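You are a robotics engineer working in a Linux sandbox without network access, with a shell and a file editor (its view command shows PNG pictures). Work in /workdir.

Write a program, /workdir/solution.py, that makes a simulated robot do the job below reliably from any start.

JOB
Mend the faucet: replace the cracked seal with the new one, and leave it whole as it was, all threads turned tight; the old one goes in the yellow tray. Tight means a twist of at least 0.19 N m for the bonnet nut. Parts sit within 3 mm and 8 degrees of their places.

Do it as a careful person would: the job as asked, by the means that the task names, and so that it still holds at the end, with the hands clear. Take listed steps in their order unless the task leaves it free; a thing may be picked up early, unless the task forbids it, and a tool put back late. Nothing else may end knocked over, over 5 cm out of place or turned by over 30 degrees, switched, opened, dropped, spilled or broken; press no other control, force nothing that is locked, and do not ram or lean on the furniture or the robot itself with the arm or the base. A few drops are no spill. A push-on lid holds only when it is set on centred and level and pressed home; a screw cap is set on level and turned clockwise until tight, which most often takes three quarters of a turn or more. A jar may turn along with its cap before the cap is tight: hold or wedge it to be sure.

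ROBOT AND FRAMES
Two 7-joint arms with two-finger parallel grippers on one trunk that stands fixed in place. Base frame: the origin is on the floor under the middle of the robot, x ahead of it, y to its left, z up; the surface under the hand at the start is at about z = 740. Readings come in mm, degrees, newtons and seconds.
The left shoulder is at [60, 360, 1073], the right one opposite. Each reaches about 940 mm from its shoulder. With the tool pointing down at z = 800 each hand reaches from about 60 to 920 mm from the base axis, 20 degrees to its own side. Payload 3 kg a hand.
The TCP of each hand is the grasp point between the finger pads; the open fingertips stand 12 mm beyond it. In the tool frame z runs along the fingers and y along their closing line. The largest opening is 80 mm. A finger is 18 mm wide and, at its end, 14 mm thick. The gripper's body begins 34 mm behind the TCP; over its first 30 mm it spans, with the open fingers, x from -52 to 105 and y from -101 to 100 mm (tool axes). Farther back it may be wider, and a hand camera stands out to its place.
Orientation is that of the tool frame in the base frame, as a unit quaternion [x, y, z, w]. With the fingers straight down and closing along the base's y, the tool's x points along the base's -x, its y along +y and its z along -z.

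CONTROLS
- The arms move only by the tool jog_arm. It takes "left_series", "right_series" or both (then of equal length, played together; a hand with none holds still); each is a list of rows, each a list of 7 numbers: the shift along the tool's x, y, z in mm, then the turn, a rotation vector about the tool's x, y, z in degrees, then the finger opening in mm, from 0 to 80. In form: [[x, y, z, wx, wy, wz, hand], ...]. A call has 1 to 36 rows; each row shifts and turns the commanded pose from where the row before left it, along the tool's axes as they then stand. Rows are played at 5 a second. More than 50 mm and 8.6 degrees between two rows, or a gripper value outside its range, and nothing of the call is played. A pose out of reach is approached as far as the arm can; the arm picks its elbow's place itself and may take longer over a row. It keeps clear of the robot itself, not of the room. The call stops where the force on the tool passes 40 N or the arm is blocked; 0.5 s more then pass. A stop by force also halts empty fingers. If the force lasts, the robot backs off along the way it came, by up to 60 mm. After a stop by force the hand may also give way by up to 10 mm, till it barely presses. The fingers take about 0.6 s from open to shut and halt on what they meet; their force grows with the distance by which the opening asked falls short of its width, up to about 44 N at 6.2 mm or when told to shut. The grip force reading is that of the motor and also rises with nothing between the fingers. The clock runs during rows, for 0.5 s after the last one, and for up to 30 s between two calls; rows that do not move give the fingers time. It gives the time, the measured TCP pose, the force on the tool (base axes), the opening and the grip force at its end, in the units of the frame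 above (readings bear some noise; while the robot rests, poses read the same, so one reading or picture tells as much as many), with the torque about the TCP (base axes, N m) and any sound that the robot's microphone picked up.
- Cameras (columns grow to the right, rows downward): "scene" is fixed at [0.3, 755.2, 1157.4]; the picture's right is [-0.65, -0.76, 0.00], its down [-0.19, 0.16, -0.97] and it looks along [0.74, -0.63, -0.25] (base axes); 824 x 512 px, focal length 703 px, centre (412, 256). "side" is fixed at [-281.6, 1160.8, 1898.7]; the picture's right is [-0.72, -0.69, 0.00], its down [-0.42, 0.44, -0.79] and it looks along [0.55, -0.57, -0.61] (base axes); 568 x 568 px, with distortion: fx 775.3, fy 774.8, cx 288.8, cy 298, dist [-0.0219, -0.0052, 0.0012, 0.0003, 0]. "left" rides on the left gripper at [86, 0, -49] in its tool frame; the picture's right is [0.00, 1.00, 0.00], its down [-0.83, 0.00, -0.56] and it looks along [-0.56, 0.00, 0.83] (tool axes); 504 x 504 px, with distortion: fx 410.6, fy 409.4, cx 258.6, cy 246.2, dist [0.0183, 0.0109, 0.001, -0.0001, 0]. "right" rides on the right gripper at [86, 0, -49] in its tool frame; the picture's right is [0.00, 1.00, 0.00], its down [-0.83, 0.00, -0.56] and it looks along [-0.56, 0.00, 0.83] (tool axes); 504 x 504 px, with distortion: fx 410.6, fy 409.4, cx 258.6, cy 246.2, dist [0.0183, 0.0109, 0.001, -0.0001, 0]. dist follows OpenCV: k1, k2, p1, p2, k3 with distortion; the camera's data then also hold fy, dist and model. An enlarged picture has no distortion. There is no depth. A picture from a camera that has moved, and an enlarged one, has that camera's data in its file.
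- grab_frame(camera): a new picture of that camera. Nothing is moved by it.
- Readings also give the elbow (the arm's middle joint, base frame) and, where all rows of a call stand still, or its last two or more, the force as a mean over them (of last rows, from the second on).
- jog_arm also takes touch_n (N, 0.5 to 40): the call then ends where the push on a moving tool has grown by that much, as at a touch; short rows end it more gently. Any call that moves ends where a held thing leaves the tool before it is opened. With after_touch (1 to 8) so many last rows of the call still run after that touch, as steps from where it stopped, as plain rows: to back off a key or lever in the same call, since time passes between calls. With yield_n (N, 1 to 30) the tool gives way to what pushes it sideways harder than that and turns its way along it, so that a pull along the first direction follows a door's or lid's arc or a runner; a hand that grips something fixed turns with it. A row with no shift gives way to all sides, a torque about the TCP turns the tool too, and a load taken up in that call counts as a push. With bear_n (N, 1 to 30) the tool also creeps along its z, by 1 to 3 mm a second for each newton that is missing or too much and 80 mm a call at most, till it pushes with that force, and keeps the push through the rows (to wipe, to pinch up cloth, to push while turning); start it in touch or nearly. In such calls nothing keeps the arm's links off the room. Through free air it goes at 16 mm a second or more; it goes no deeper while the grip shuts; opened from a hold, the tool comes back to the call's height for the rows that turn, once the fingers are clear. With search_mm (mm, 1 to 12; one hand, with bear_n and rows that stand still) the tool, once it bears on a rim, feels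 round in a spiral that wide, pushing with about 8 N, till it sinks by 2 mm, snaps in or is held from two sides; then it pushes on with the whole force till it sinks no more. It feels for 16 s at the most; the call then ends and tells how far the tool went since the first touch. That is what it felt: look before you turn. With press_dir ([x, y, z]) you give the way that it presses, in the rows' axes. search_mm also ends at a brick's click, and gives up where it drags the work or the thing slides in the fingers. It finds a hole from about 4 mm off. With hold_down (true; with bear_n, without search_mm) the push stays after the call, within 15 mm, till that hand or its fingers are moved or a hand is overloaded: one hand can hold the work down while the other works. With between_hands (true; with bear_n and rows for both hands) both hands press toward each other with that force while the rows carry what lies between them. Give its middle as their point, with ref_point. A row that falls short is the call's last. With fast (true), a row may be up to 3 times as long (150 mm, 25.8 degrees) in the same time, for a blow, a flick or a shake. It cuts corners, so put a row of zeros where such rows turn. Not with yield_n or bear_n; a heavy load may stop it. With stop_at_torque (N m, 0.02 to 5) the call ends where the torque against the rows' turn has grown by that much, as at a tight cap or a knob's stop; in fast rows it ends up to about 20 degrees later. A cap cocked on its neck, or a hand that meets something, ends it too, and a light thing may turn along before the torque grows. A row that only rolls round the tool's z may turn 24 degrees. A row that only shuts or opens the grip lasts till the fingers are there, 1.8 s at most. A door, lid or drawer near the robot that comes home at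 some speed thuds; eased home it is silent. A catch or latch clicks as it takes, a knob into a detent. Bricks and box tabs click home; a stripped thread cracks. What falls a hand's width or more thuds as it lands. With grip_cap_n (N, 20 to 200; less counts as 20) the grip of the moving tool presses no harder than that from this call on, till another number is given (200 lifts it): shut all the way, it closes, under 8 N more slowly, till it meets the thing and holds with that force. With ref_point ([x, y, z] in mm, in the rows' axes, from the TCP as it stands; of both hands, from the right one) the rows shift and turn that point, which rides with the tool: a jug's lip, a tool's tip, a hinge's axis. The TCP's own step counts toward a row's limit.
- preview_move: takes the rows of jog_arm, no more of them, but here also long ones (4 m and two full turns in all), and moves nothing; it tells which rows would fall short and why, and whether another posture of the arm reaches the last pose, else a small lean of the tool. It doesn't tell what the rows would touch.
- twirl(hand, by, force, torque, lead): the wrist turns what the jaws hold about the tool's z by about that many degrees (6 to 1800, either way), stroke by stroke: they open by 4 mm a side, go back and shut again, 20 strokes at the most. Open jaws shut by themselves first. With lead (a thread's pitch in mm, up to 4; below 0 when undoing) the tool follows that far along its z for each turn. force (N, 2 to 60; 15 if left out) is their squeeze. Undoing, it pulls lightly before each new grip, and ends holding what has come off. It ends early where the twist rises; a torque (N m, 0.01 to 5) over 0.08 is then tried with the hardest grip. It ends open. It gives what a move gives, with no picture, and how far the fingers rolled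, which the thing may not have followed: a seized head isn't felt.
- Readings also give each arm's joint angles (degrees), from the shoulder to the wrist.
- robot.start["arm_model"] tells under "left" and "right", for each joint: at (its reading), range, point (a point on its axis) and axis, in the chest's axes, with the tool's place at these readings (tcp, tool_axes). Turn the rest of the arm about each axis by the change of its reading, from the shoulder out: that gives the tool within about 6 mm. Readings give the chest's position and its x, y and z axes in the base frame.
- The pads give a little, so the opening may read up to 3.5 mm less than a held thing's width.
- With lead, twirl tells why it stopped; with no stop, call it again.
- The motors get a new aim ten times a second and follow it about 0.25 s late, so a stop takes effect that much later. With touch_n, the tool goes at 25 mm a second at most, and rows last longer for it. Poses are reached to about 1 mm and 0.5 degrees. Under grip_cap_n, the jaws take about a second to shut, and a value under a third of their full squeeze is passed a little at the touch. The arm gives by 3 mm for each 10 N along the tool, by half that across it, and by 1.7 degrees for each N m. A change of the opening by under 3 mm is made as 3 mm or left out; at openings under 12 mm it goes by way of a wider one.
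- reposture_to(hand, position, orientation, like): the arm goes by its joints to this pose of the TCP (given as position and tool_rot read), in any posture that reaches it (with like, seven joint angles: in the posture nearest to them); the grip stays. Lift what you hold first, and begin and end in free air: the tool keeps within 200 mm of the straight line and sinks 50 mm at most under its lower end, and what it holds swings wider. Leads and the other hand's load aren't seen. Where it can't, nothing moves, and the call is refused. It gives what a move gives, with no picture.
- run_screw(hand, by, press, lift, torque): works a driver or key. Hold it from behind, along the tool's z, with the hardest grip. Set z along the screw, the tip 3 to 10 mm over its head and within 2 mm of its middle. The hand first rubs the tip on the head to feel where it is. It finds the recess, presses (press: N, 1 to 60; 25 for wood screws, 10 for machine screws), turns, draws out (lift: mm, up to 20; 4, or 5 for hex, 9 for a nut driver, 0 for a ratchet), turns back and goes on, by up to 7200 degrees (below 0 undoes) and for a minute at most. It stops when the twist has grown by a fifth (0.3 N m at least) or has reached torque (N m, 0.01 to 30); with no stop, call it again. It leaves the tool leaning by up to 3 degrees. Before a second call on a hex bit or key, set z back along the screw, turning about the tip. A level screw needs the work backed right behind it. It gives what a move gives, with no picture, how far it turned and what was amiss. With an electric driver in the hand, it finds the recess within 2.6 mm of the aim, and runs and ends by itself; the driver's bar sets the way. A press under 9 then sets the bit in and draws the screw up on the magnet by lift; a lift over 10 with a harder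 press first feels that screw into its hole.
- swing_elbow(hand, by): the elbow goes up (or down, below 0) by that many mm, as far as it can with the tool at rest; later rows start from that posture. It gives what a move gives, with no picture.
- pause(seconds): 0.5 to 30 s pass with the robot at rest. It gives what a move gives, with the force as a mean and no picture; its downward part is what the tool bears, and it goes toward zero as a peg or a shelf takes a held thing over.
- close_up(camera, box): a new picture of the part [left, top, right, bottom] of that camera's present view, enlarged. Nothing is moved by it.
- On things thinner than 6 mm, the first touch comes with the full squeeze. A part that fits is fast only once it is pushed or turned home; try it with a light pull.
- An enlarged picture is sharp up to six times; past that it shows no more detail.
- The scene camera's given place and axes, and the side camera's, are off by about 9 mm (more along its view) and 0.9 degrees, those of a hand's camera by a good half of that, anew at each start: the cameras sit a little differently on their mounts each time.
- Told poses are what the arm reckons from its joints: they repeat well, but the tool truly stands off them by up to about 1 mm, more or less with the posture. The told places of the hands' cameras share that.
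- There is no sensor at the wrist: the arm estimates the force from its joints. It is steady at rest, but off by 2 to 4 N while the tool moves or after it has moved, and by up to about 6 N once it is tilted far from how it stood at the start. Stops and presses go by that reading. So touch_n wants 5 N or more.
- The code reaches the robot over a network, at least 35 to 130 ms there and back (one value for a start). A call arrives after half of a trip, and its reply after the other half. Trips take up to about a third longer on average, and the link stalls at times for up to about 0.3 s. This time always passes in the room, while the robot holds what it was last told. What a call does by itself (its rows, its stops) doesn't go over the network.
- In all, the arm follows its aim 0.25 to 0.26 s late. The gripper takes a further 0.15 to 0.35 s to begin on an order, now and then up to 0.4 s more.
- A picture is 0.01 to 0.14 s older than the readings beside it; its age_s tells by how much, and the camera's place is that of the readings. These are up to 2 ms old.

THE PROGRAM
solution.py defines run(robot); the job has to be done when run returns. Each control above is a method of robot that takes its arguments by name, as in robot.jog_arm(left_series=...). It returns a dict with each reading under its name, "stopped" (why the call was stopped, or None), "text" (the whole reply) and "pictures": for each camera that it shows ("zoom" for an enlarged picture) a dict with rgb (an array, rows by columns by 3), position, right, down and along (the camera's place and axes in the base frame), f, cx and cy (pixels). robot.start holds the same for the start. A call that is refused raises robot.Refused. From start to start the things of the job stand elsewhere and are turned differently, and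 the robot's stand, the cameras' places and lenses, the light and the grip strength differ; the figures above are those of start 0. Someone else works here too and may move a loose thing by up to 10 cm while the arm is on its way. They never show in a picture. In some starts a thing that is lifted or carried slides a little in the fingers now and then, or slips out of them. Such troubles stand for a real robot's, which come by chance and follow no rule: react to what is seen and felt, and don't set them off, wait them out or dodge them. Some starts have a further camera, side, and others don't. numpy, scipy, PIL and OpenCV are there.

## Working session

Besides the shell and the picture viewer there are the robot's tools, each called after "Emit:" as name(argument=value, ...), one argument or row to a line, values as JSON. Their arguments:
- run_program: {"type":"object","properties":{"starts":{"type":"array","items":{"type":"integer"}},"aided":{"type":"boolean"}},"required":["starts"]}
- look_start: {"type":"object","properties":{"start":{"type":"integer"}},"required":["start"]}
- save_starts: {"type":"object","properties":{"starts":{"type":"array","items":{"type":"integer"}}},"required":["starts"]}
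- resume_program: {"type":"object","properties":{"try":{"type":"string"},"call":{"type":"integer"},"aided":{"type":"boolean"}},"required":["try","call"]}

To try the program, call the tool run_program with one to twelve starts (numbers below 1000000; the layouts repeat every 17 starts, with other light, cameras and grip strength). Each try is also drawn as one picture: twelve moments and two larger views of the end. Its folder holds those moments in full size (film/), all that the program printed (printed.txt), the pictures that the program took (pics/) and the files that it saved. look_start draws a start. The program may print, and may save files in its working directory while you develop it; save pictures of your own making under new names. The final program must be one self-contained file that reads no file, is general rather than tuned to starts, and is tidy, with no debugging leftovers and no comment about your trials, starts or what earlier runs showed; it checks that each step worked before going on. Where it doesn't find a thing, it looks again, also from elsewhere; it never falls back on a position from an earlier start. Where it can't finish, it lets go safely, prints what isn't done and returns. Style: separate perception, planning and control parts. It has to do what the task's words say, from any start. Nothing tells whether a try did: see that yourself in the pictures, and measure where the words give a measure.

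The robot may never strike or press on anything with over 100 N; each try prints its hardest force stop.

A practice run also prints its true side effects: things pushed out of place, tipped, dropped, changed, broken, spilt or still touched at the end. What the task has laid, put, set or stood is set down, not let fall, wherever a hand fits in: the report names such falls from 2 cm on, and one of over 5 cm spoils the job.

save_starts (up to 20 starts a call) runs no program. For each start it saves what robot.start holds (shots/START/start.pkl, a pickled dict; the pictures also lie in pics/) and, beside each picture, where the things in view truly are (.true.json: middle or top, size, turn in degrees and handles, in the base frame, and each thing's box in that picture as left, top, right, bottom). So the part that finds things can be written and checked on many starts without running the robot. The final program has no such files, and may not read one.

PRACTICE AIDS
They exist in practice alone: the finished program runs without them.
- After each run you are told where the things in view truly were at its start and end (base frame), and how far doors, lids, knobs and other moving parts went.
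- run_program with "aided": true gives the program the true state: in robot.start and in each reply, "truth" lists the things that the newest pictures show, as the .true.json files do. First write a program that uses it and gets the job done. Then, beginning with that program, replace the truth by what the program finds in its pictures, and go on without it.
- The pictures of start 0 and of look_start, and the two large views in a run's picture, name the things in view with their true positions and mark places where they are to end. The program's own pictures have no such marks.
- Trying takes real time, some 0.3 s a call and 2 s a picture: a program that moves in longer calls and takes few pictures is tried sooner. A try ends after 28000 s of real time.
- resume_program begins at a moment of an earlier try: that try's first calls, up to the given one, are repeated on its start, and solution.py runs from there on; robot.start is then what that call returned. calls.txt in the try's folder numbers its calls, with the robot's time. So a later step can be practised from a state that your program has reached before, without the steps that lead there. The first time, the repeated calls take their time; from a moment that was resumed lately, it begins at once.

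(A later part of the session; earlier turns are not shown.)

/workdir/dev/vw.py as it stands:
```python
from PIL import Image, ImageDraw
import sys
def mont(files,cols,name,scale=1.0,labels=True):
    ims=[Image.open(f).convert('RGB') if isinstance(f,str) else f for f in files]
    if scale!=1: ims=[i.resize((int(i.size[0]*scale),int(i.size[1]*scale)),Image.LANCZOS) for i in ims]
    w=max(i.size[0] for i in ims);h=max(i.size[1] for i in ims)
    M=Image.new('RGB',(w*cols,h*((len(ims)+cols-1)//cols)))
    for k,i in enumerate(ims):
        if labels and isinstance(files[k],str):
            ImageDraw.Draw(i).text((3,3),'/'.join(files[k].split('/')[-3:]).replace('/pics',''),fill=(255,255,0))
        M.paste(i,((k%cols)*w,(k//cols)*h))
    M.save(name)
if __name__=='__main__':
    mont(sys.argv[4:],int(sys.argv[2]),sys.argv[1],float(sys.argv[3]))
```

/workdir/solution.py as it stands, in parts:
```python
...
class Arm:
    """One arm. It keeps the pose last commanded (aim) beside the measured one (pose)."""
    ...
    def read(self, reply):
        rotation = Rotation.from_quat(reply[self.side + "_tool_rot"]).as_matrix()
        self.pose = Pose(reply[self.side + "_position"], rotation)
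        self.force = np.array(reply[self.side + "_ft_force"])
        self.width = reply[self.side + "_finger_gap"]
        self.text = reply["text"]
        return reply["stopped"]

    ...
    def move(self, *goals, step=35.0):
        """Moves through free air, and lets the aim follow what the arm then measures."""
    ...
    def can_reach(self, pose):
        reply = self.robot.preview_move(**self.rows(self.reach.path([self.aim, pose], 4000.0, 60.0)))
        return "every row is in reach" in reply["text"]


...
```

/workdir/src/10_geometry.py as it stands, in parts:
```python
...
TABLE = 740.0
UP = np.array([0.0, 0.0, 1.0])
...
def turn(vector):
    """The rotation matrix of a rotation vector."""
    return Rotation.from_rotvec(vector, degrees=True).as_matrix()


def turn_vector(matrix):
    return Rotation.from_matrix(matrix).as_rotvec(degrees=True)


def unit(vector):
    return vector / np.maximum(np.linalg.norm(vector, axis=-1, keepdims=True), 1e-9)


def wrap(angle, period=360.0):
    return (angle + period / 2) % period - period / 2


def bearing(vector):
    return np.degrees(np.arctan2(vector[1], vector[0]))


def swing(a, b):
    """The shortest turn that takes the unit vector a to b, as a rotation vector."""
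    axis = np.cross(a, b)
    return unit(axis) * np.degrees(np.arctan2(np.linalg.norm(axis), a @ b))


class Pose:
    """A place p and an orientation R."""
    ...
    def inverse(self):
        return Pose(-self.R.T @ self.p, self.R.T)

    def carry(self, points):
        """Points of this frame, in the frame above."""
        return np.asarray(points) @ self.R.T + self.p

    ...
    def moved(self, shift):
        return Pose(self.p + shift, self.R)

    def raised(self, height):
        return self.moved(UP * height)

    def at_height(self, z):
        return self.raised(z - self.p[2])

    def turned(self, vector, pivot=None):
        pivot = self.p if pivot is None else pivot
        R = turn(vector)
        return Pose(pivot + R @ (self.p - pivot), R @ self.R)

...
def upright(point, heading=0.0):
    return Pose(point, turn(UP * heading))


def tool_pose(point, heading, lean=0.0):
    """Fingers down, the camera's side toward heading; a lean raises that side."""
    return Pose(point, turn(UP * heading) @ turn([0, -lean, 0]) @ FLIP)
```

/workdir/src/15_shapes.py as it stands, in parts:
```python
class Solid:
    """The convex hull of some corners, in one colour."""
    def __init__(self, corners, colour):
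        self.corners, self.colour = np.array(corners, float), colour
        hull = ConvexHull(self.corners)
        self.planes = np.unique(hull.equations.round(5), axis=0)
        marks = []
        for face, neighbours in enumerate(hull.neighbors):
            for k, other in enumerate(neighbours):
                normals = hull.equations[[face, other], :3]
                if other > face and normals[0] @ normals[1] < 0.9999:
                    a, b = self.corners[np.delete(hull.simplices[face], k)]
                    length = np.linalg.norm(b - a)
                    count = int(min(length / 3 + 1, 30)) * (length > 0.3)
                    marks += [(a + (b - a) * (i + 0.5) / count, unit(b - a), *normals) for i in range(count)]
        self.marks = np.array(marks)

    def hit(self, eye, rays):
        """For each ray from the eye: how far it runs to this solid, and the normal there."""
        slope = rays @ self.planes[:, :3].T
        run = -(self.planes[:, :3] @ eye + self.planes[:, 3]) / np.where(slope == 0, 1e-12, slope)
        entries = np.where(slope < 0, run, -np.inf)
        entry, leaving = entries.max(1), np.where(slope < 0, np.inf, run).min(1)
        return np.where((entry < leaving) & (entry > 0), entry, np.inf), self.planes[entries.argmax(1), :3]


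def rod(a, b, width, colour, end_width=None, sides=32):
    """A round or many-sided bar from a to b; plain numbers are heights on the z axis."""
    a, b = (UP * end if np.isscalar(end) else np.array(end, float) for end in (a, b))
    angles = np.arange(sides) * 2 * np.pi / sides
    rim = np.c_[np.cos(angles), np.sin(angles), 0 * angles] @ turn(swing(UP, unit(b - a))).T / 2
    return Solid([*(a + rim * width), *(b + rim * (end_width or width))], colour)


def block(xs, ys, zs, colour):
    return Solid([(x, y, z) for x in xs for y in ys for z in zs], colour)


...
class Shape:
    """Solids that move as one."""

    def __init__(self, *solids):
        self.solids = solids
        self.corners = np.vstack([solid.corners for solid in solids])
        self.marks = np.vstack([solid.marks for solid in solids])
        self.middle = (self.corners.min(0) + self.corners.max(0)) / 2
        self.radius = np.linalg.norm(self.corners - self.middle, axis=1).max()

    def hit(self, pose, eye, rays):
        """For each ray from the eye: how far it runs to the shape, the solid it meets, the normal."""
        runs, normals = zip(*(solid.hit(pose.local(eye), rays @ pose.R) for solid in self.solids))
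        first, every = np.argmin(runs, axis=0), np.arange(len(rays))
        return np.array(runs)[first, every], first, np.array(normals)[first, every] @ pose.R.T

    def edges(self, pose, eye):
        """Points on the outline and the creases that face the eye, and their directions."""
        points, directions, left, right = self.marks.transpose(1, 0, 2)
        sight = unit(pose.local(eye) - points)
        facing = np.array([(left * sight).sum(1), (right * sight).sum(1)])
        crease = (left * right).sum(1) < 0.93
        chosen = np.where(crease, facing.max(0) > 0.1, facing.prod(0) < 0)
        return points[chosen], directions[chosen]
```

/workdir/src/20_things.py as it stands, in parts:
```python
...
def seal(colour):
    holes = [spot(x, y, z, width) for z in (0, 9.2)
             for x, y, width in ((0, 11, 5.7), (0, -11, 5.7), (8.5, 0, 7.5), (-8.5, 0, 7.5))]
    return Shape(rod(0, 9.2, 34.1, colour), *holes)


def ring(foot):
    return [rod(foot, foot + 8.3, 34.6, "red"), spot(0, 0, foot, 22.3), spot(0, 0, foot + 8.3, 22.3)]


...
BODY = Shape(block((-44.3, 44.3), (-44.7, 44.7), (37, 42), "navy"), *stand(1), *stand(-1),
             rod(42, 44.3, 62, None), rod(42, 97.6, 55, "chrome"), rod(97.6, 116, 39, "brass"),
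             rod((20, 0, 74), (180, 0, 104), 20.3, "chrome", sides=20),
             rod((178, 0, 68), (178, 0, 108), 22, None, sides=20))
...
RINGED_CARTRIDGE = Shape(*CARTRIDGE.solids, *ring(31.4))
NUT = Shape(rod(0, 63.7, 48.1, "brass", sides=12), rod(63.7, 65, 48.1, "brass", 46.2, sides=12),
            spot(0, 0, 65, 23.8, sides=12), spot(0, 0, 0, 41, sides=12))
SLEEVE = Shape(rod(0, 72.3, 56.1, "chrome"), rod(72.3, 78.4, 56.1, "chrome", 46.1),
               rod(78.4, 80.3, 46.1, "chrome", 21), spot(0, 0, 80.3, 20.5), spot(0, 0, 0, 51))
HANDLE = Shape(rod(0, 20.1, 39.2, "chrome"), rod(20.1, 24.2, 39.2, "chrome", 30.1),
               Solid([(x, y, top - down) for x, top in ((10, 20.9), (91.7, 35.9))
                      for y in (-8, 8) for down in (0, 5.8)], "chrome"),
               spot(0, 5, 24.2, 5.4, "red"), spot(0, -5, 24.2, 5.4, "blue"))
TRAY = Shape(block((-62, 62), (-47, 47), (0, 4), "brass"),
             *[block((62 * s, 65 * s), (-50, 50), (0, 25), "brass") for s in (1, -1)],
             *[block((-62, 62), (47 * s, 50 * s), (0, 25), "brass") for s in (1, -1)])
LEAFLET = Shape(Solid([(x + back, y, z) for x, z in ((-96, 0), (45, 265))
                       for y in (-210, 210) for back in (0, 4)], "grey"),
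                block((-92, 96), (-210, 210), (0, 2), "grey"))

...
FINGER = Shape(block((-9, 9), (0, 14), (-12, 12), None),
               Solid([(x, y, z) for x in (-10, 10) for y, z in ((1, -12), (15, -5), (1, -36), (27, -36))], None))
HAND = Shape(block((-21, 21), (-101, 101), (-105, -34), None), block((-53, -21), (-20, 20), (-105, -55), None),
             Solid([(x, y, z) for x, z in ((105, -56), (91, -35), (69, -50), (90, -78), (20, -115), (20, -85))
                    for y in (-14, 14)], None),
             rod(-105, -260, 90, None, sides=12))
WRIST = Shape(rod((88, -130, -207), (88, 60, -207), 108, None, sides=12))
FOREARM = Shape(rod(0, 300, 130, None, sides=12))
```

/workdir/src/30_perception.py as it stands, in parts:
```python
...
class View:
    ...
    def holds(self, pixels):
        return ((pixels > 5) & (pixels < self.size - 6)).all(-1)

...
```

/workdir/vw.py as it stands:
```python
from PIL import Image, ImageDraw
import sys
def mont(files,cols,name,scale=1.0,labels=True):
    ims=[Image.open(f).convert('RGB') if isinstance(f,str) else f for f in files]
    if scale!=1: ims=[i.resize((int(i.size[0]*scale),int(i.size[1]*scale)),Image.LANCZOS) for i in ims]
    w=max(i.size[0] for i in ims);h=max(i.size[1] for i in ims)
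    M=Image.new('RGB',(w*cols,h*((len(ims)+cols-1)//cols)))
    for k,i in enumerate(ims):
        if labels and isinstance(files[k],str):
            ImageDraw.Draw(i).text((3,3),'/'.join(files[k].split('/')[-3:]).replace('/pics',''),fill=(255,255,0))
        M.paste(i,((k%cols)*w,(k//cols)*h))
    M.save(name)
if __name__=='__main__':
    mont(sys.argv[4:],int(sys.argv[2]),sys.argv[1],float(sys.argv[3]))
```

```bash
cd /workdir && python3 - <<'E'
p='/workdir/src/15_shapes.py'; s=open(p).read()
s=s.replace('''    def hit(self, eye, rays):
        """For each ray from the eye: how far it runs to this solid''','''    def holds(self, points, margin):
        """Whether any of the points lies in it, or within the margin of it."""
        near = points[((points > self.low - margin) & (points < self.high + margin)).all(1)]
        return len(near) > 0 and (near @ self.planes[:, :3].T + self.planes[:, 3]).max(1).min() < margin

    def hit(self, eye, rays):
        """For each ray from the eye: how far it runs to this solid''')
s=s.replace('''        hull = ConvexHull(self.corners)
''','''        self.low, self.high = self.corners.min(0), self.corners.max(0)
        hull = ConvexHull(self.corners)
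''')
s=s.replace('''    """Solids that move as one."""

    def __init__(self, *solids):
        self.solids = solids
''','''    """Solids that move as one; berth is the room to leave round them."""

    def __init__(self, *solids, berth=0.0):
        self.solids, self.berth = solids, berth
''')
s=s.replace('''        self.middle = (self.corners.min(0) + self.corners.max(0)) / 2
        self.radius = np.linalg.norm(self.corners - self.middle, axis=1).max()
''','''        self.low, self.high = self.corners.min(0), self.corners.max(0)
        self.middle = (self.low + self.high) / 2
        self.radius = np.linalg.norm(self.corners - self.middle, axis=1).max()

    def placed(self, pose):
        return [Solid(pose.carry(solid.corners), solid.colour) for solid in self.solids]

    def lowest(self, pose):
        return pose.carry(self.corners)[:, 2].min()

    def resting(self, pose, level=TABLE):
        """The pose, raised or lowered till the shape just touches that level."""
        return pose.raised(level - self.lowest(pose))

    def pierced(self, other, pose, margin):
        """Whether an edge of the other shape, at this pose in our frame, comes within the margin."""
        corners = pose.carry(other.corners)
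        if (corners.min(0) > self.high + margin).any() or (corners.max(0) < self.low - margin).any():
            return False
        points = np.vstack([corners, pose.carry(other.marks[::2, 0])])
        points = points[((points > self.low - margin) & (points < self.high + margin)).all(1)]
        return len(points) > 0 and any(solid.holds(points, margin) for solid in self.solids)

    def meets(self, pose, other, other_pose, margin):
        margin += self.berth + other.berth
        apart = np.linalg.norm(pose.carry(self.middle) - other_pose.carry(other.middle))
        if apart > self.radius + other.radius + margin:
            return False
        between = pose.inverse() @ other_pose
        return self.pierced(other, between, margin) or other.pierced(self, between.inverse(), margin)
''')
open(p,'w').write(s)
p='/workdir/src/20_things.py'; s=open(p).read()
s=s.replace('''                block((-92, 96), (-210, 210), (0, 2), "grey"))''','''                block((-92, 96), (-210, 210), (0, 2), "grey"), berth=10)''')
s=s.replace('''WRIST = Shape(rod((88, -130, -207), (88, 60, -207), 108, None, sides=12))
FOREARM = Shape(rod(0, 300, 130, None, sides=12))
''','''WRIST = Shape(rod((0, -95, 0), (0, 95, 0), 108, None, sides=12))
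FOREARM = Shape(rod(0, 300, 110, None, sides=12))


def fingers(pose, gap):
    return [(FINGER, pose @ upright((0, side * gap / 2, 0), 90 - side * 90)) for side in (1, -1)]


class Thing:
    """Something in the room: its shape, the colour to find it by, and its pose once that is known.
    rests are the turns that lay it in the ways it may lie; it looks alike every period degrees."""

    def __init__(self, name, shape, colour, period=360, rests=((0, 0, 0),)):
        self.name, self.shape, self.colour, self.period, self.rests = name, shape, colour, period, rests
        self.pose = None

    @property
    def middle(self):
        return self.pose.carry(self.shape.middle)


class Part(Thing):
    """A part of the faucet. seat is the height of its foot when fitted; grip and waist are the
    heights on it where the fingers take it standing and lying, and width is its width there."""

    def __init__(self, name, shape, colour, period, rests, seat, grip, waist, width):
        super().__init__(name, shape, colour, period, rests)
        self.seat, self.grip, self.waist, self.width = Pose(UP * seat), grip, waist, width


class Bench:
    """What is known of the table and of all that stands on it."""

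    def __init__(self):
        standing, lying, inverted = (0, 0, 0), (0, 90, 0), (180, 0, 0)
        any_way = (standing, lying, inverted)
        self.faucet = Thing("faucet", BODY, "navy")
        self.tray = Thing("tray", TRAY, "brass", 180)
        self.leaflet = Thing("leaflet", LEAFLET, "grey")
        self.old_seal = Part("cracked seal", seal("brown"), "brown", 180, [standing], 116, 14, 4.6, 34)
        self.new_seal = Part("new seal", seal("blue"), "blue", 180, [standing], 116, 14, 4.6, 34)
        self.cartridge = Part("cartridge", RINGED_CARTRIDGE, "brass", 90, [standing, lying], 125, 38, 20, 35)
        self.ring = Part("ring", Shape(*ring(0)), "red", 0, [standing], 156.4, 13.5, 4, 34.6)
        self.nut = Part("nut", NUT, "brass", 30, any_way, 104, 59, 47, 48)
        self.sleeve = Part("sleeve", SLEEVE, "grey", 0, any_way, 98, 75.5, 63, 56)
        on_edge = [turn_vector(turn((0, 7, 0)) @ turn((angle, 0, 0))) for angle in (90, -90)]
        self.handle = Part("handle", HANDLE, "grey", 360,
                           [standing, *on_edge, turn_vector(turn((0, -6, 0)) @ turn(inverted))], 181, 15, 12, 39)
        self.parts = [self.old_seal, self.new_seal, self.cartridge, self.ring, self.nut, self.sleeve, self.handle]
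        self.bounds, self.walls = None, []

    def known(self, but=None):
        """The shape and pose of everything whose place is known."""
        things = [self.faucet, self.tray, self.leaflet, *self.parts]
        return self.walls + [(thing.shape, thing.pose) for thing in things
                             if thing.pose is not None and thing is not but]
''')
open(p,'w').write(s)
E
cat > src/40_planning.py <<'E'


# ------------------------------------------------------------------ planning

class Reach:
    """What one arm can reach without touching anything, and its ways between tool poses."""

    UPPER_ARM, FOREARM, STRETCH = 327.0, 393.0, 714.0

    def __init__(self, start, side):
        chest = Pose(start["chest position"], np.transpose(start["chest axes"]))
        self.shoulder = chest.carry(start["arm_model"][side]["point"][0])
        self.inward = 1.0 if side == "right" else -1.0

    def middle_heading(self, point):
        return bearing(point - self.shoulder) + 180 + 45 * self.inward

    def angles(self, pose):
        """The tool's heading, counted within the wrist's range, and its lean as a rotation vector."""
        lean, middle = swing(-UP, pose.R[:, 2]), self.middle_heading(pose.p)
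        return middle + wrap(bearing(turn(-lean) @ pose.R[:, 0]) - middle), lean

    def joints(self, pose):
        """The wrist's frame and the elbow's place, with the elbow up."""
        along, flange = pose.R[:, 2], pose.carry((0, 0, -207))
        elbow = self.shoulder
        for _ in range(2):
            across = unit(np.cross(along, elbow - flange))
            wrist = flange + 88 * np.cross(across, along)
            span = np.linalg.norm(wrist - self.shoulder)
            outward = unit(wrist - self.shoulder)
            out = min((span ** 2 + self.UPPER_ARM ** 2 - self.FOREARM ** 2) / (2 * span), self.UPPER_ARM)
            elbow = (self.shoulder + out * outward
                     + np.sqrt(max(self.UPPER_ARM ** 2 - out ** 2, 0)) * unit(UP - outward * outward[2]))
        return Pose(wrist, np.transpose([np.cross(across, along), across, along])), elbow

    def free(self, pose, gap, obstacles, load=(), margin=1.5):
        """Whether the arm reaches the pose, with itself and its load clear of the obstacles."""
        if (np.linalg.norm(pose.carry((0, 0, -207)) - self.shoulder) > self.STRETCH + 88
                or HAND.lowest(pose) < TABLE + 4):
            return False
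        wrist, elbow = self.joints(pose)
        if (not 230 < np.linalg.norm(wrist.p - self.shoulder) < self.STRETCH
                or abs(self.angles(pose)[0] - self.middle_heading(pose.p)) > 158):
            return False
        bulge = wrist @ Pose((0, 35 * self.inward, 0))
        limbs = [*fingers(pose, gap), (HAND, pose), (WRIST, bulge),
                 (FOREARM, Pose(bulge.p, turn(swing(UP, unit(elbow - bulge.p)))))]
        if min(shape.lowest(place) for shape, place in limbs) < TABLE + 1:
            return False
        limbs += [(shape, pose @ held) for shape, held in load]
        return not any(shape.meets(place, *obstacle, margin) for shape, place in limbs for obstacle in obstacles)

    def path(self, corners, step, turn_step=7.0):
        """Poses along straight legs through the corners, easing in and out of each leg."""
        poses = []
        for a, b in zip(corners, corners[1:]):
            (heading_a, lean_a), (heading_b, lean_b) = self.angles(a), self.angles(b)
            rows = max(np.linalg.norm(b.p - a.p) / step,
                       (abs(heading_b - heading_a) + np.linalg.norm(lean_b - lean_a)) / turn_step)
            shares = np.ones(int(np.ceil(rows + 1e-6)) + (rows > 1))
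            shares[[0, -1]] = 0.5
            for s in np.cumsum(shares) / shares.sum():
                level = tool_pose(a.p + s * (b.p - a.p), heading_a + s * (heading_b - heading_a))
                poses.append(level.turned(lean_a + s * (lean_b - lean_a)))
        return poses

    def route(self, start, goal, gap, obstacles, load=()):
        """The corners of a short, low way to the goal that keeps its distance; None if there is none."""
        @cache
        def leg(a, b):
            for pose in self.path([a, b], 16.0, 9.0)[::-1]:
                room = min(np.linalg.norm(pose.p - end.p) for end in (start, goal))
                if any(shape.lowest(pose @ held) < TABLE + min(room / 3, 15) - 2 for shape, held in load):
                    return False
                if not self.free(pose, gap, obstacles, load, min(room / 4 - 1, 15)):
                    return False
            return True

        def exits(end):
            backed = end @ Pose((0, 0, -70))
            return [[]] + [[end.raised(rise)] for rise in rises] + [[backed]] + [
                [backed, backed.raised(rise)] for rise in rises if end.R[2, 2] > -0.99]

        def length(corners):
            return np.linalg.norm(np.diff([corner.p for corner in corners], axis=0), axis=1).sum()

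        rises = (20, 45, 75, 110, 150, 200, 260, 330)
        arrivals = exits(goal)
        ways = [[start, *out, *into[::-1], goal] for out in exits(start) for into in arrivals]
        return next((way[1:] for way in sorted(ways, key=length) if all(map(leg, way, way[1:]))), None)


def viewpoint(target, heading, distance, lean=0.0):
    """The tool pose whose camera has the target in the middle of its picture."""
    pose = tool_pose(target, heading, lean)
    return pose.moved(-pose.R @ (np.array([86, 0, -49]) + distance * np.array([-0.56, 0, 0.83])))
E
sed -i '1i from functools import cache\n' src/10_geometry.py
cat > dev/x.sh <<'E'
#!/bin/bash
# exploration script on the src layers: stdin defines job(S)
cd /workdir; cat src/[1-5]*.py dev/spy.py - > solution.py
E
cat > dev/spy.py <<'E'

np.set_printoptions(precision=2, suppress=True, linewidth=200)
import json
TR={}
class Spy:
    """wraps robot: logs truth changes"""
    def __init__(s,robot):
        s.r=robot; s.start=robot.start; s.Refused=robot.Refused; s.n=0; s.log=[]; s.tag=''; s.last=robot.start
        for t in robot.start.get('truth',[]): TR[t['name']]=t
    def __getattr__(s,name):
        f=getattr(s.r,name)
        def g(**kw):
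            res=f(**kw); s.n+=1
            if 'left_position' in res: s.last=res
            if 'heard' in res.get('text',''): print('  heard',s.n,[l for l in res['text'].split('\n') if 'heard' in l])
            for t in res.get('truth',[]): TR[t['name']]=t
            if res.get('pictures'):
                c=kw.get('camera'); c=c if c in('left','right') else 'left'
                s.log.append(dict(call=s.n,tag=s.tag,p=list(s.last[c+'_position']),R=Rotation.from_quat(s.last[c+'_tool_rot']).as_matrix().tolist(),gap=s.last[c+'_finger_gap'],truth=res.get('truth',[])))
                json.dump(s.log,open('log.json','w'),default=float)
            return res
        return g
def run(robot):
    S=Spy(robot)
    try: job(S)
    except Trouble as e: print('EVENT TROUBLE',e,'call',S.n)
    print(' '*2500)
E
dev/x.sh <<'E'
def job(S):
    L=Arm(S,'left'); R=Arm(S,'right')
    def snap(A,tag): S.tag=tag; S.grab_frame(camera=A.side)
    def go(A,p,tag):
        f=A.reach.free(p,80,[]); c=A.can_reach(p); print(A.side,tag,p.p,round(p.heading),f,c)
        if f and c: A.move(A.aim.at_height(max(A.aim.p[2],p.p[2])),p.at_height(max(A.aim.p[2],p.p[2])),p); snap(A,tag)
    F=np.array([*TR['trim sleeve']['centre'][:2],880])
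    go(R,tool_pose([400,-340,1260],180,-12),'survey')
    go(L,tool_pose([400,380,1260],180,-12),'survey')
    go(L,tool_pose([520,40,1260],180,-12),'survey')
    L.move(tool_pose([400,400,1200],180))
    b=bearing(R.reach.shoulder-F)
    for h,d in ((0,330),(60,300),(-60,300),(120,300)): go(R,viewpoint(F,b+h,d),'cal')
    R.move(R.aim.at_height(1150),tool_pose([330,-480,1150],160))
    b=bearing(L.reach.shoulder-F)
    for h,d in ((60,300),(0,220),(-60,260),(-120,220),(-170,220)): go(L,viewpoint(F,b+h,d),'cal')
    L.move(tool_pose(F+(0,0,101),90)); snap(L,'hover')
    print(S.last['time_s'])
E
python3 -c "import solution"
```

```text
(no output)
```

Emit:
run_program(
  starts=[0,1,2,4,5,7,9,12,13,15,16,20],
  aided=true,
)

```text
start 0: the program ran to its end; ended at 53 s after 38 calls; force stops 0; side effects: none; picture: runs/035_start0/film.png
truly, at the start (base frame, mm): new seal middle [674.0, -53.0, 744.0], turned -175.0 degrees; faucet handle middle [670.0, 107.0, 936.0], turned -90.0 degrees; trim sleeve middle [670.0, 70.0, 879.0], turned -90.0 degrees; scrap top [900.0, -78.0, 744.0], turned -87.0 degrees
truly, at the end (base frame, mm): new seal middle [674.0, -53.0, 744.0], turned -175.0 degrees; faucet handle middle [670.0, 107.0, 936.0], turned -90.0 degrees; trim sleeve middle [670.0, 70.0, 879.0], turned -90.0 degrees; scrap top [900.0, -78.0, 744.0], turned -87.0 degrees; yellow tray middle [900.0, -78.0, 752.0], turned -87.0 degrees; faucet leaflet middle [786.0, 413.0, 873.0], turned -84.0 degrees

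start 1: the program ran to its end; ended at 35 s after 23 calls; force stops 0; side effects: none; picture: runs/035_start1/film.png
truly, at the start (base frame, mm): new seal middle [757.0, 20.0, 745.0], turned 62.0 degrees; faucet handle middle [670.0, 57.0, 936.0], turned -90.0 degrees; trim sleeve middle [670.0, 20.0, 879.0], turned -90.0 degrees; scrap top [599.0, -276.0, 744.0], turned 130.0 degrees; yellow tray middle [599.0, -276.0, 752.0], turned 130.0 degrees; faucet leaflet middle [906.0, 277.0, 873.0], turned -95.0 degrees
truly, at the end (base frame, mm): new seal middle [757.0, 20.0, 745.0], turned 62.0 degrees; faucet handle middle [670.0, 57.0, 936.0], turned -90.0 degrees; trim sleeve middle [670.0, 20.0, 879.0], turned -90.0 degrees; scrap top [599.0, -276.0, 744.0], turned 130.0 degrees; faucet leaflet middle [906.0, 277.0, 873.0], turned -95.0 degrees

start 2: the program ran to its end; ended at 17 s after 12 calls; force stops 0; side effects: none; picture: runs/035_start2/film.png
truly, at the start (base frame, mm): new seal middle [646.0, -20.0, 744.0], turned 36.0 degrees; faucet handle middle [720.0, 157.0, 936.0], turned -90.0 degrees; trim sleeve middle [720.0, 120.0, 879.0], turned -90.0 degrees; scrap top [757.0, -102.0, 744.0], turned -171.0 degrees; yellow tray middle [757.0, -102.0, 752.0], turned -171.0 degrees
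truly, at the end (base frame, mm): new seal middle [646.0, -20.0, 744.0], turned 36.0 degrees; faucet handle middle [720.0, 157.0, 936.0], turned -90.0 degrees; trim sleeve middle [720.0, 120.0, 879.0], turned -90.0 degrees; scrap top [757.0, -102.0, 744.0], turned -171.0 degrees

start 4: the program ran to its end; ended at 34 s after 23 calls; force stops 0; side effects: none; picture: runs/035_start4/film.png
truly, at the start (base frame, mm): new seal middle [553.0, 72.0, 744.0], turned 117.0 degrees; faucet handle middle [670.0, 57.0, 936.0], turned -90.0 degrees; trim sleeve middle [670.0, 20.0, 879.0], turned -90.0 degrees; scrap top [704.0, -174.0, 744.0], turned -71.0 degrees; faucet leaflet middle [756.0, 363.0, 873.0], turned -92.0 degrees; yellow tray middle [704.0, -174.0, 752.0], turned -71.0 degrees
truly, at the end (base frame, mm): new seal middle [553.0, 72.0, 744.0], turned 117.0 degrees; faucet handle middle [670.0, 57.0, 936.0], turned -90.0 degrees; trim sleeve middle [670.0, 20.0, 879.0], turned -90.0 degrees; scrap top [704.0, -174.0, 744.0], turned -71.0 degrees; yellow tray middle [704.0, -174.0, 752.0], turned -71.0 degrees

start 5: the program ran to its end; ended at 55 s after 38 calls; force stops 0; side effects: none; picture: runs/035_start5/film.png
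truly, at the start (base frame, mm): new seal middle [526.0, 83.0, 744.0], turned -178.0 degrees; faucet handle middle [670.0, 107.0, 936.0], turned -90.0 degrees; trim sleeve middle [670.0, 70.0, 879.0], turned -90.0 degrees; scrap top [811.0, -125.0, 744.0], turned 96.0 degrees; faucet leaflet middle [819.0, 461.0, 873.0], turned -89.0 degrees
truly, at the end (base frame, mm): new seal middle [526.0, 83.0, 744.0], turned -178.0 degrees; faucet handle middle [670.0, 107.0, 936.0], turned -90.0 degrees; trim sleeve middle [670.0, 70.0, 879.0], turned -90.0 degrees; scrap top [811.0, -125.0, 744.0], turned 96.0 degrees; yellow tray middle [811.0, -125.0, 752.0], turned 96.0 degrees; faucet leaflet middle [819.0, 461.0, 873.0], turned -89.0 degrees

start 7: the program ran to its end; ended at 62 s after 40 calls; force stops 0; side effects: none; picture: runs/035_start7/film.png
truly, at the start (base frame, mm): new seal middle [711.0, -218.0, 744.0], turned 99.0 degrees; faucet handle middle [670.0, 7.0, 936.0], turned -90.0 degrees; trim sleeve middle [670.0, -30.0, 879.0], turned -90.0 degrees; scrap top [911.0, -172.0, 744.0], turned -102.0 degrees
truly, at the end (base frame, mm): new seal middle [711.0, -218.0, 744.0], turned 99.0 degrees; faucet handle middle [670.0, 7.0, 936.0], turned -90.0 degrees; trim sleeve middle [670.0, -30.0, 879.0], turned -90.0 degrees; scrap top [911.0, -172.0, 744.0], turned -102.0 degrees; yellow tray middle [911.0, -172.0, 752.0], turned -102.0 degrees; faucet leaflet middle [885.0, 259.0, 873.0], turned -80.0 degrees

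start 9: the program ran to its end; ended at 35 s after 23 calls; force stops 0; side effects: none; picture: runs/035_start9/film.png
truly, at the start (base frame, mm): new seal middle [645.0, -254.0, 744.0], turned 26.0 degrees; faucet handle middle [670.0, 57.0, 936.0], turned -90.0 degrees; trim sleeve middle [670.0, 20.0, 879.0], turned -90.0 degrees; scrap top [866.0, -87.0, 744.0], turned 8.0 degrees; faucet leaflet middle [807.0, 397.0, 873.0], turned -99.0 degrees
truly, at the end (base frame, mm): new seal middle [645.0, -254.0, 744.0], turned 26.0 degrees; faucet handle middle [670.0, 57.0, 936.0], turned -90.0 degrees; trim sleeve middle [670.0, 20.0, 879.0], turned -90.0 degrees; scrap top [866.0, -87.0, 744.0], turned 8.0 degrees; yellow tray middle [866.0, -87.0, 752.0], turned 8.0 degrees

start 12: the program ran to its end; ended at 54 s after 38 calls; force stops 0; side effects: none; picture: runs/035_start12/film.png
truly, at the start (base frame, mm): new seal middle [773.0, -176.0, 744.0], turned 89.0 degrees; faucet handle middle [720.0, 57.0, 936.0], turned -90.0 degrees; trim sleeve middle [720.0, 20.0, 879.0], turned -90.0 degrees; scrap top [642.0, -156.0, 744.0], turned 174.0 degrees; yellow tray middle [642.0, -156.0, 752.0], turned 174.0 degrees
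truly, at the end (base frame, mm): new seal middle [773.0, -176.0, 744.0], turned 89.0 degrees; faucet handle middle [720.0, 57.0, 936.0], turned -90.0 degrees; trim sleeve middle [720.0, 20.0, 879.0], turned -90.0 degrees; scrap top [642.0, -156.0, 744.0], turned 174.0 degrees; yellow tray middle [642.0, -156.0, 752.0], turned 174.0 degrees

start 13: the program ran to its end; ended at 54 s after 38 calls; force stops 0; side effects: none; picture: runs/035_start13/film.png
truly, at the start (base frame, mm): new seal middle [725.0, -50.0, 744.0], turned -106.0 degrees; faucet handle middle [670.0, 107.0, 936.0], turned -90.0 degrees; trim sleeve middle [670.0, 70.0, 879.0], turned -90.0 degrees; scrap top [885.0, -57.0, 744.0], turned -74.0 degrees; faucet leaflet middle [769.0, 422.0, 873.0], turned -77.0 degrees
truly, at the end (base frame, mm): new seal middle [725.0, -50.0, 744.0], turned -106.0 degrees; faucet handle middle [670.0, 107.0, 936.0], turned -90.0 degrees; trim sleeve middle [670.0, 70.0, 879.0], turned -90.0 degrees; scrap top [885.0, -57.0, 744.0], turned -74.0 degrees; yellow tray middle [885.0, -57.0, 752.0], turned -74.0 degrees; faucet leaflet middle [769.0, 422.0, 873.0], turned -77.0 degrees

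start 15: the program ran to its end; ended at 30 s after 21 calls; force stops 0; side effects: none; picture: runs/035_start15/film.png
truly, at the start (base frame, mm): new seal middle [583.0, 227.0, 744.0], turned -148.0 degrees; faucet handle middle [670.0, 157.0, 936.0], turned -90.0 degrees; trim sleeve middle [670.0, 120.0, 879.0], turned -90.0 degrees; scrap top [849.0, -57.0, 744.0], turned -87.0 degrees
truly, at the end (base frame, mm): new seal middle [583.0, 227.0, 744.0], turned -148.0 degrees; faucet handle middle [670.0, 157.0, 936.0], turned -90.0 degrees; trim sleeve middle [670.0, 120.0, 879.0], turned -90.0 degrees; scrap top [849.0, -57.0, 744.0], turned -87.0 degrees

start 16: the program ran to its end; ended at 54 s after 38 calls; force stops 0; side effects: none; picture: runs/035_start16/film.png
truly, at the start (base frame, mm): new seal middle [863.0, 54.0, 744.0], turned -126.0 degrees; faucet handle middle [670.0, 107.0, 936.0], turned -90.0 degrees; trim sleeve middle [670.0, 70.0, 879.0], turned -90.0 degrees; scrap top [714.0, -170.0, 744.0], turned -57.0 degrees; yellow tray middle [714.0, -170.0, 752.0], turned -57.0 degrees
truly, at the end (base frame, mm): new seal middle [863.0, 54.0, 744.0], turned -126.0 degrees; faucet handle middle [670.0, 107.0, 936.0], turned -90.0 degrees; trim sleeve middle [670.0, 70.0, 879.0], turned -90.0 degrees; scrap top [714.0, -170.0, 744.0], turned -57.0 degrees; yellow tray middle [714.0, -170.0, 752.0], turned -57.0 degrees; faucet leaflet middle [855.0, 381.0, 873.0], turned -102.0 degrees

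start 20: the program ran to its end; ended at 55 s after 38 calls; force stops 0; side effects: none; picture: runs/035_start20/film.png
truly, at the start (base frame, mm): new seal middle [623.0, -60.0, 744.0], turned -166.0 degrees; faucet handle middle [670.0, 107.0, 936.0], turned -90.0 degrees; trim sleeve middle [670.0, 70.0, 879.0], turned -90.0 degrees; scrap top [808.0, -88.0, 744.0], turned -152.0 degrees
truly, at the end (base frame, mm): new seal middle [623.0, -60.0, 744.0], turned -166.0 degrees; faucet handle middle [670.0, 107.0, 936.0], turned -90.0 degrees; trim sleeve middle [670.0, 70.0, 879.0], turned -90.0 degrees; scrap top [808.0, -88.0, 744.0], turned -152.0 degrees; yellow tray middle [808.0, -88.0, 752.0], turned -152.0 degrees
```

```bash
cd /workdir && for s in 1 2 15 7; do grep -v '^\s*$' runs/035_start$s/printed.txt; tail -2 runs/035_start$s/calls.txt | cut -c1-300; done; python3 vw.py v/a.png 6 0.6 $(ls runs/035_start7/pics/*.png | grep -v 000_)
```

```text
right survey [ 400. -340. 1260.] 180 True True
left survey [ 400.  380. 1260.] 180 True True
left survey [ 520.   40. 1260.] 180 True True
right cal [ 586.14  -32.24 1104.9 ] -148 True True
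right cal [ 672.75  -61.95 1080.  ] -88 True True
right cal [ 597.65   58.6  1080.  ] 152 True True
right cal [ 742.35  -18.6  1080.  ] -28 True True
EVENT TROUBLE the arm fell short of its goal call 23
22 33.4 s grab_frame
23 34.6 s jog_arm
right survey [ 400. -340. 1260.] 180 True True
left survey [ 400.  380. 1260.] 180 True True
left survey [ 520.   40. 1260.] 180 True True
right cal [ 640.1    61.89 1104.9 ] -144 True True
EVENT TROUBLE the arm fell short of its goal call 12
11 13.1 s preview_move
12 17.1 s jog_arm
right survey [ 400. -340. 1260.] 180 True True
left survey [ 400.  380. 1260.] 180 True True
left survey [ 520.   40. 1260.] 180 True True
right cal [ 592.35   58.91 1104.9 ] -142 True True
right cal [ 681.69   38.84 1080.  ] -82 True True
right cal [ 593.87  150.46 1080.  ] 158 True True
right cal [ 746.13   89.54 1080.  ] -22 False False
EVENT TROUBLE stopped in row 20 (right hand): the arm was blocked; the commanded pose is now the measured one call 21
20 25.8 s preview_move
21 30.3 s jog_arm
right survey [ 400. -340. 1260.] 180 True True
left survey [ 400.  380. 1260.] 180 True True
left survey [ 520.   40. 1260.] 180 True True
right cal [ 583.09  -77.   1104.9 ] -152 True True
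right cal [ 667.71 -111.97 1080.  ] -92 True True
right cal [ 600.16   12.96 1080.  ] 148 True True
right cal [ 739.84  -72.96 1080.  ] -32 True True
left cal [ 597.21  -67.75 1080.  ] -153 True True
left cal [ 638.66   -9.97 1013.6 ] 147 True True
left cal [ 672.69   29.54 1046.8 ] 87 True True
left cal [ 703.02  -12.87 1013.6 ] 27 True True
left cal [ 704.35  -44.29 1013.6 ] -23 True True
61.8
39 61.8 s jog_arm
40 61.9 s grab_frame
```

View /workdir/v/a.png

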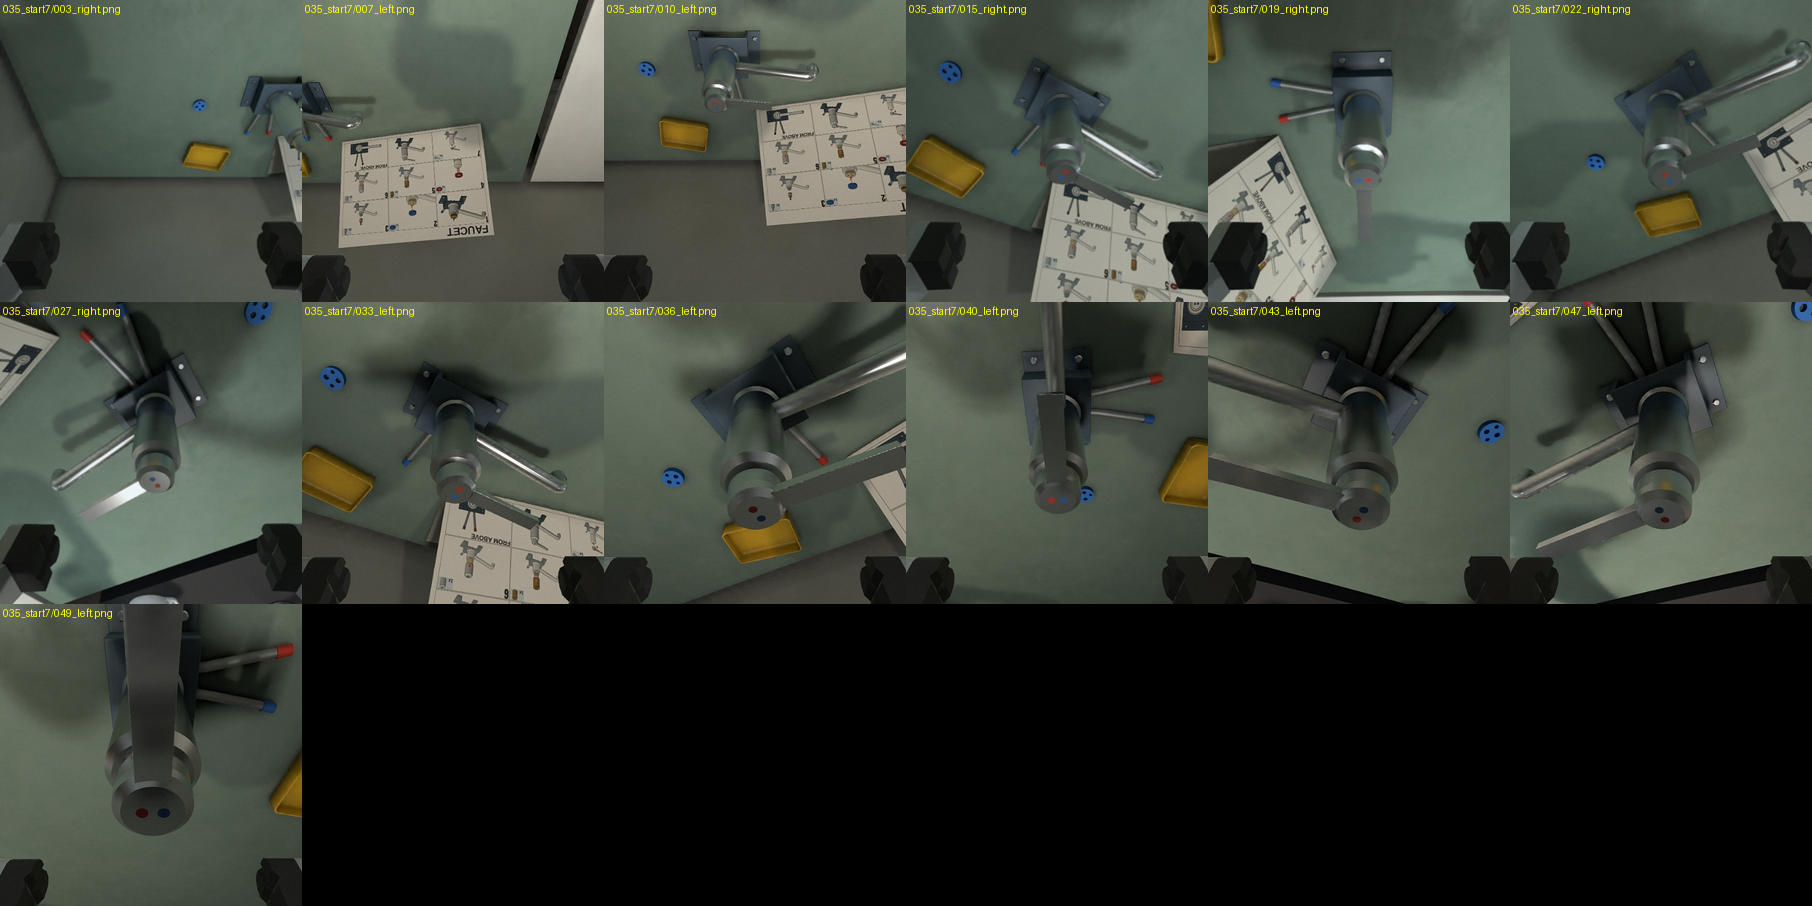

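```bash
cd /workdir && dev/x.sh <<'E'
def job(S):
    L=Arm(S,'left'); R=Arm(S,'right')
    def snap(A,tag): S.tag=tag; S.grab_frame(camera=A.side)
    def mv(A,p,obs=[]):
        way=A.reach.route(A.aim,p,80,obs)
        try: A.move(*way)
        except Trouble as e:
            print('TROUBLE',e,p.p,A.pose.p,turn_vector(A.pose.R@p.R.T),S.last[A.side+'_joint angles'],S.last[A.side+'_elbow'],A.reach.joints(p)[1]); print(A.text[:300]); 
            try: A.move(p); print('second ok')
            except Trouble as e: print('again',e,A.pose.p)
    def go(A,p,tag,obs=[]):
        f=A.reach.free(p,80,obs); c=f and A.can_reach(p)
        if f!=c: print(A.side,tag,p.p,round(p.heading),f,c)
        if c: mv(A,p,obs); snap(A,tag)
    F=np.array([*TR['trim sleeve']['centre'][:2],880])
    obs=[(Shape(rod(0,225,60,None),block((-20,20),(0,200),(0,225),None)),Pose([*F[:2],740])),(Shape(block((60,300),(130,600),(0,265),None)),Pose([*F[:2],740]))]
    go(R,tool_pose([480,-330,1250],180,14),'survey')
    go(L,tool_pose([480,380,1250],180,14),'survey')
    go(L,tool_pose([560,40,1250],180,14),'survey')
    mv(L,tool_pose([400,400,1200],180))
    b=bearing(R.reach.shoulder-F)
    for h,d in ((0,330),(60,300),(-60,300)): go(R,viewpoint(F,b+h,d),'cal',obs)
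    mv(R,tool_pose([330,-480,1150],160),obs)
    b=bearing(L.reach.shoulder-F)
    for h,d in ((60,300),(0,220),(-60,260),(-120,220),(-170,220)): go(L,viewpoint(F,b+h,d),'cal',obs)
    L.move(tool_pose(F+(0,0,101),90)); snap(L,'hover')
    print(S.last['time_s'])
E
python3 -c "import solution"
```

```text
(no output)
```

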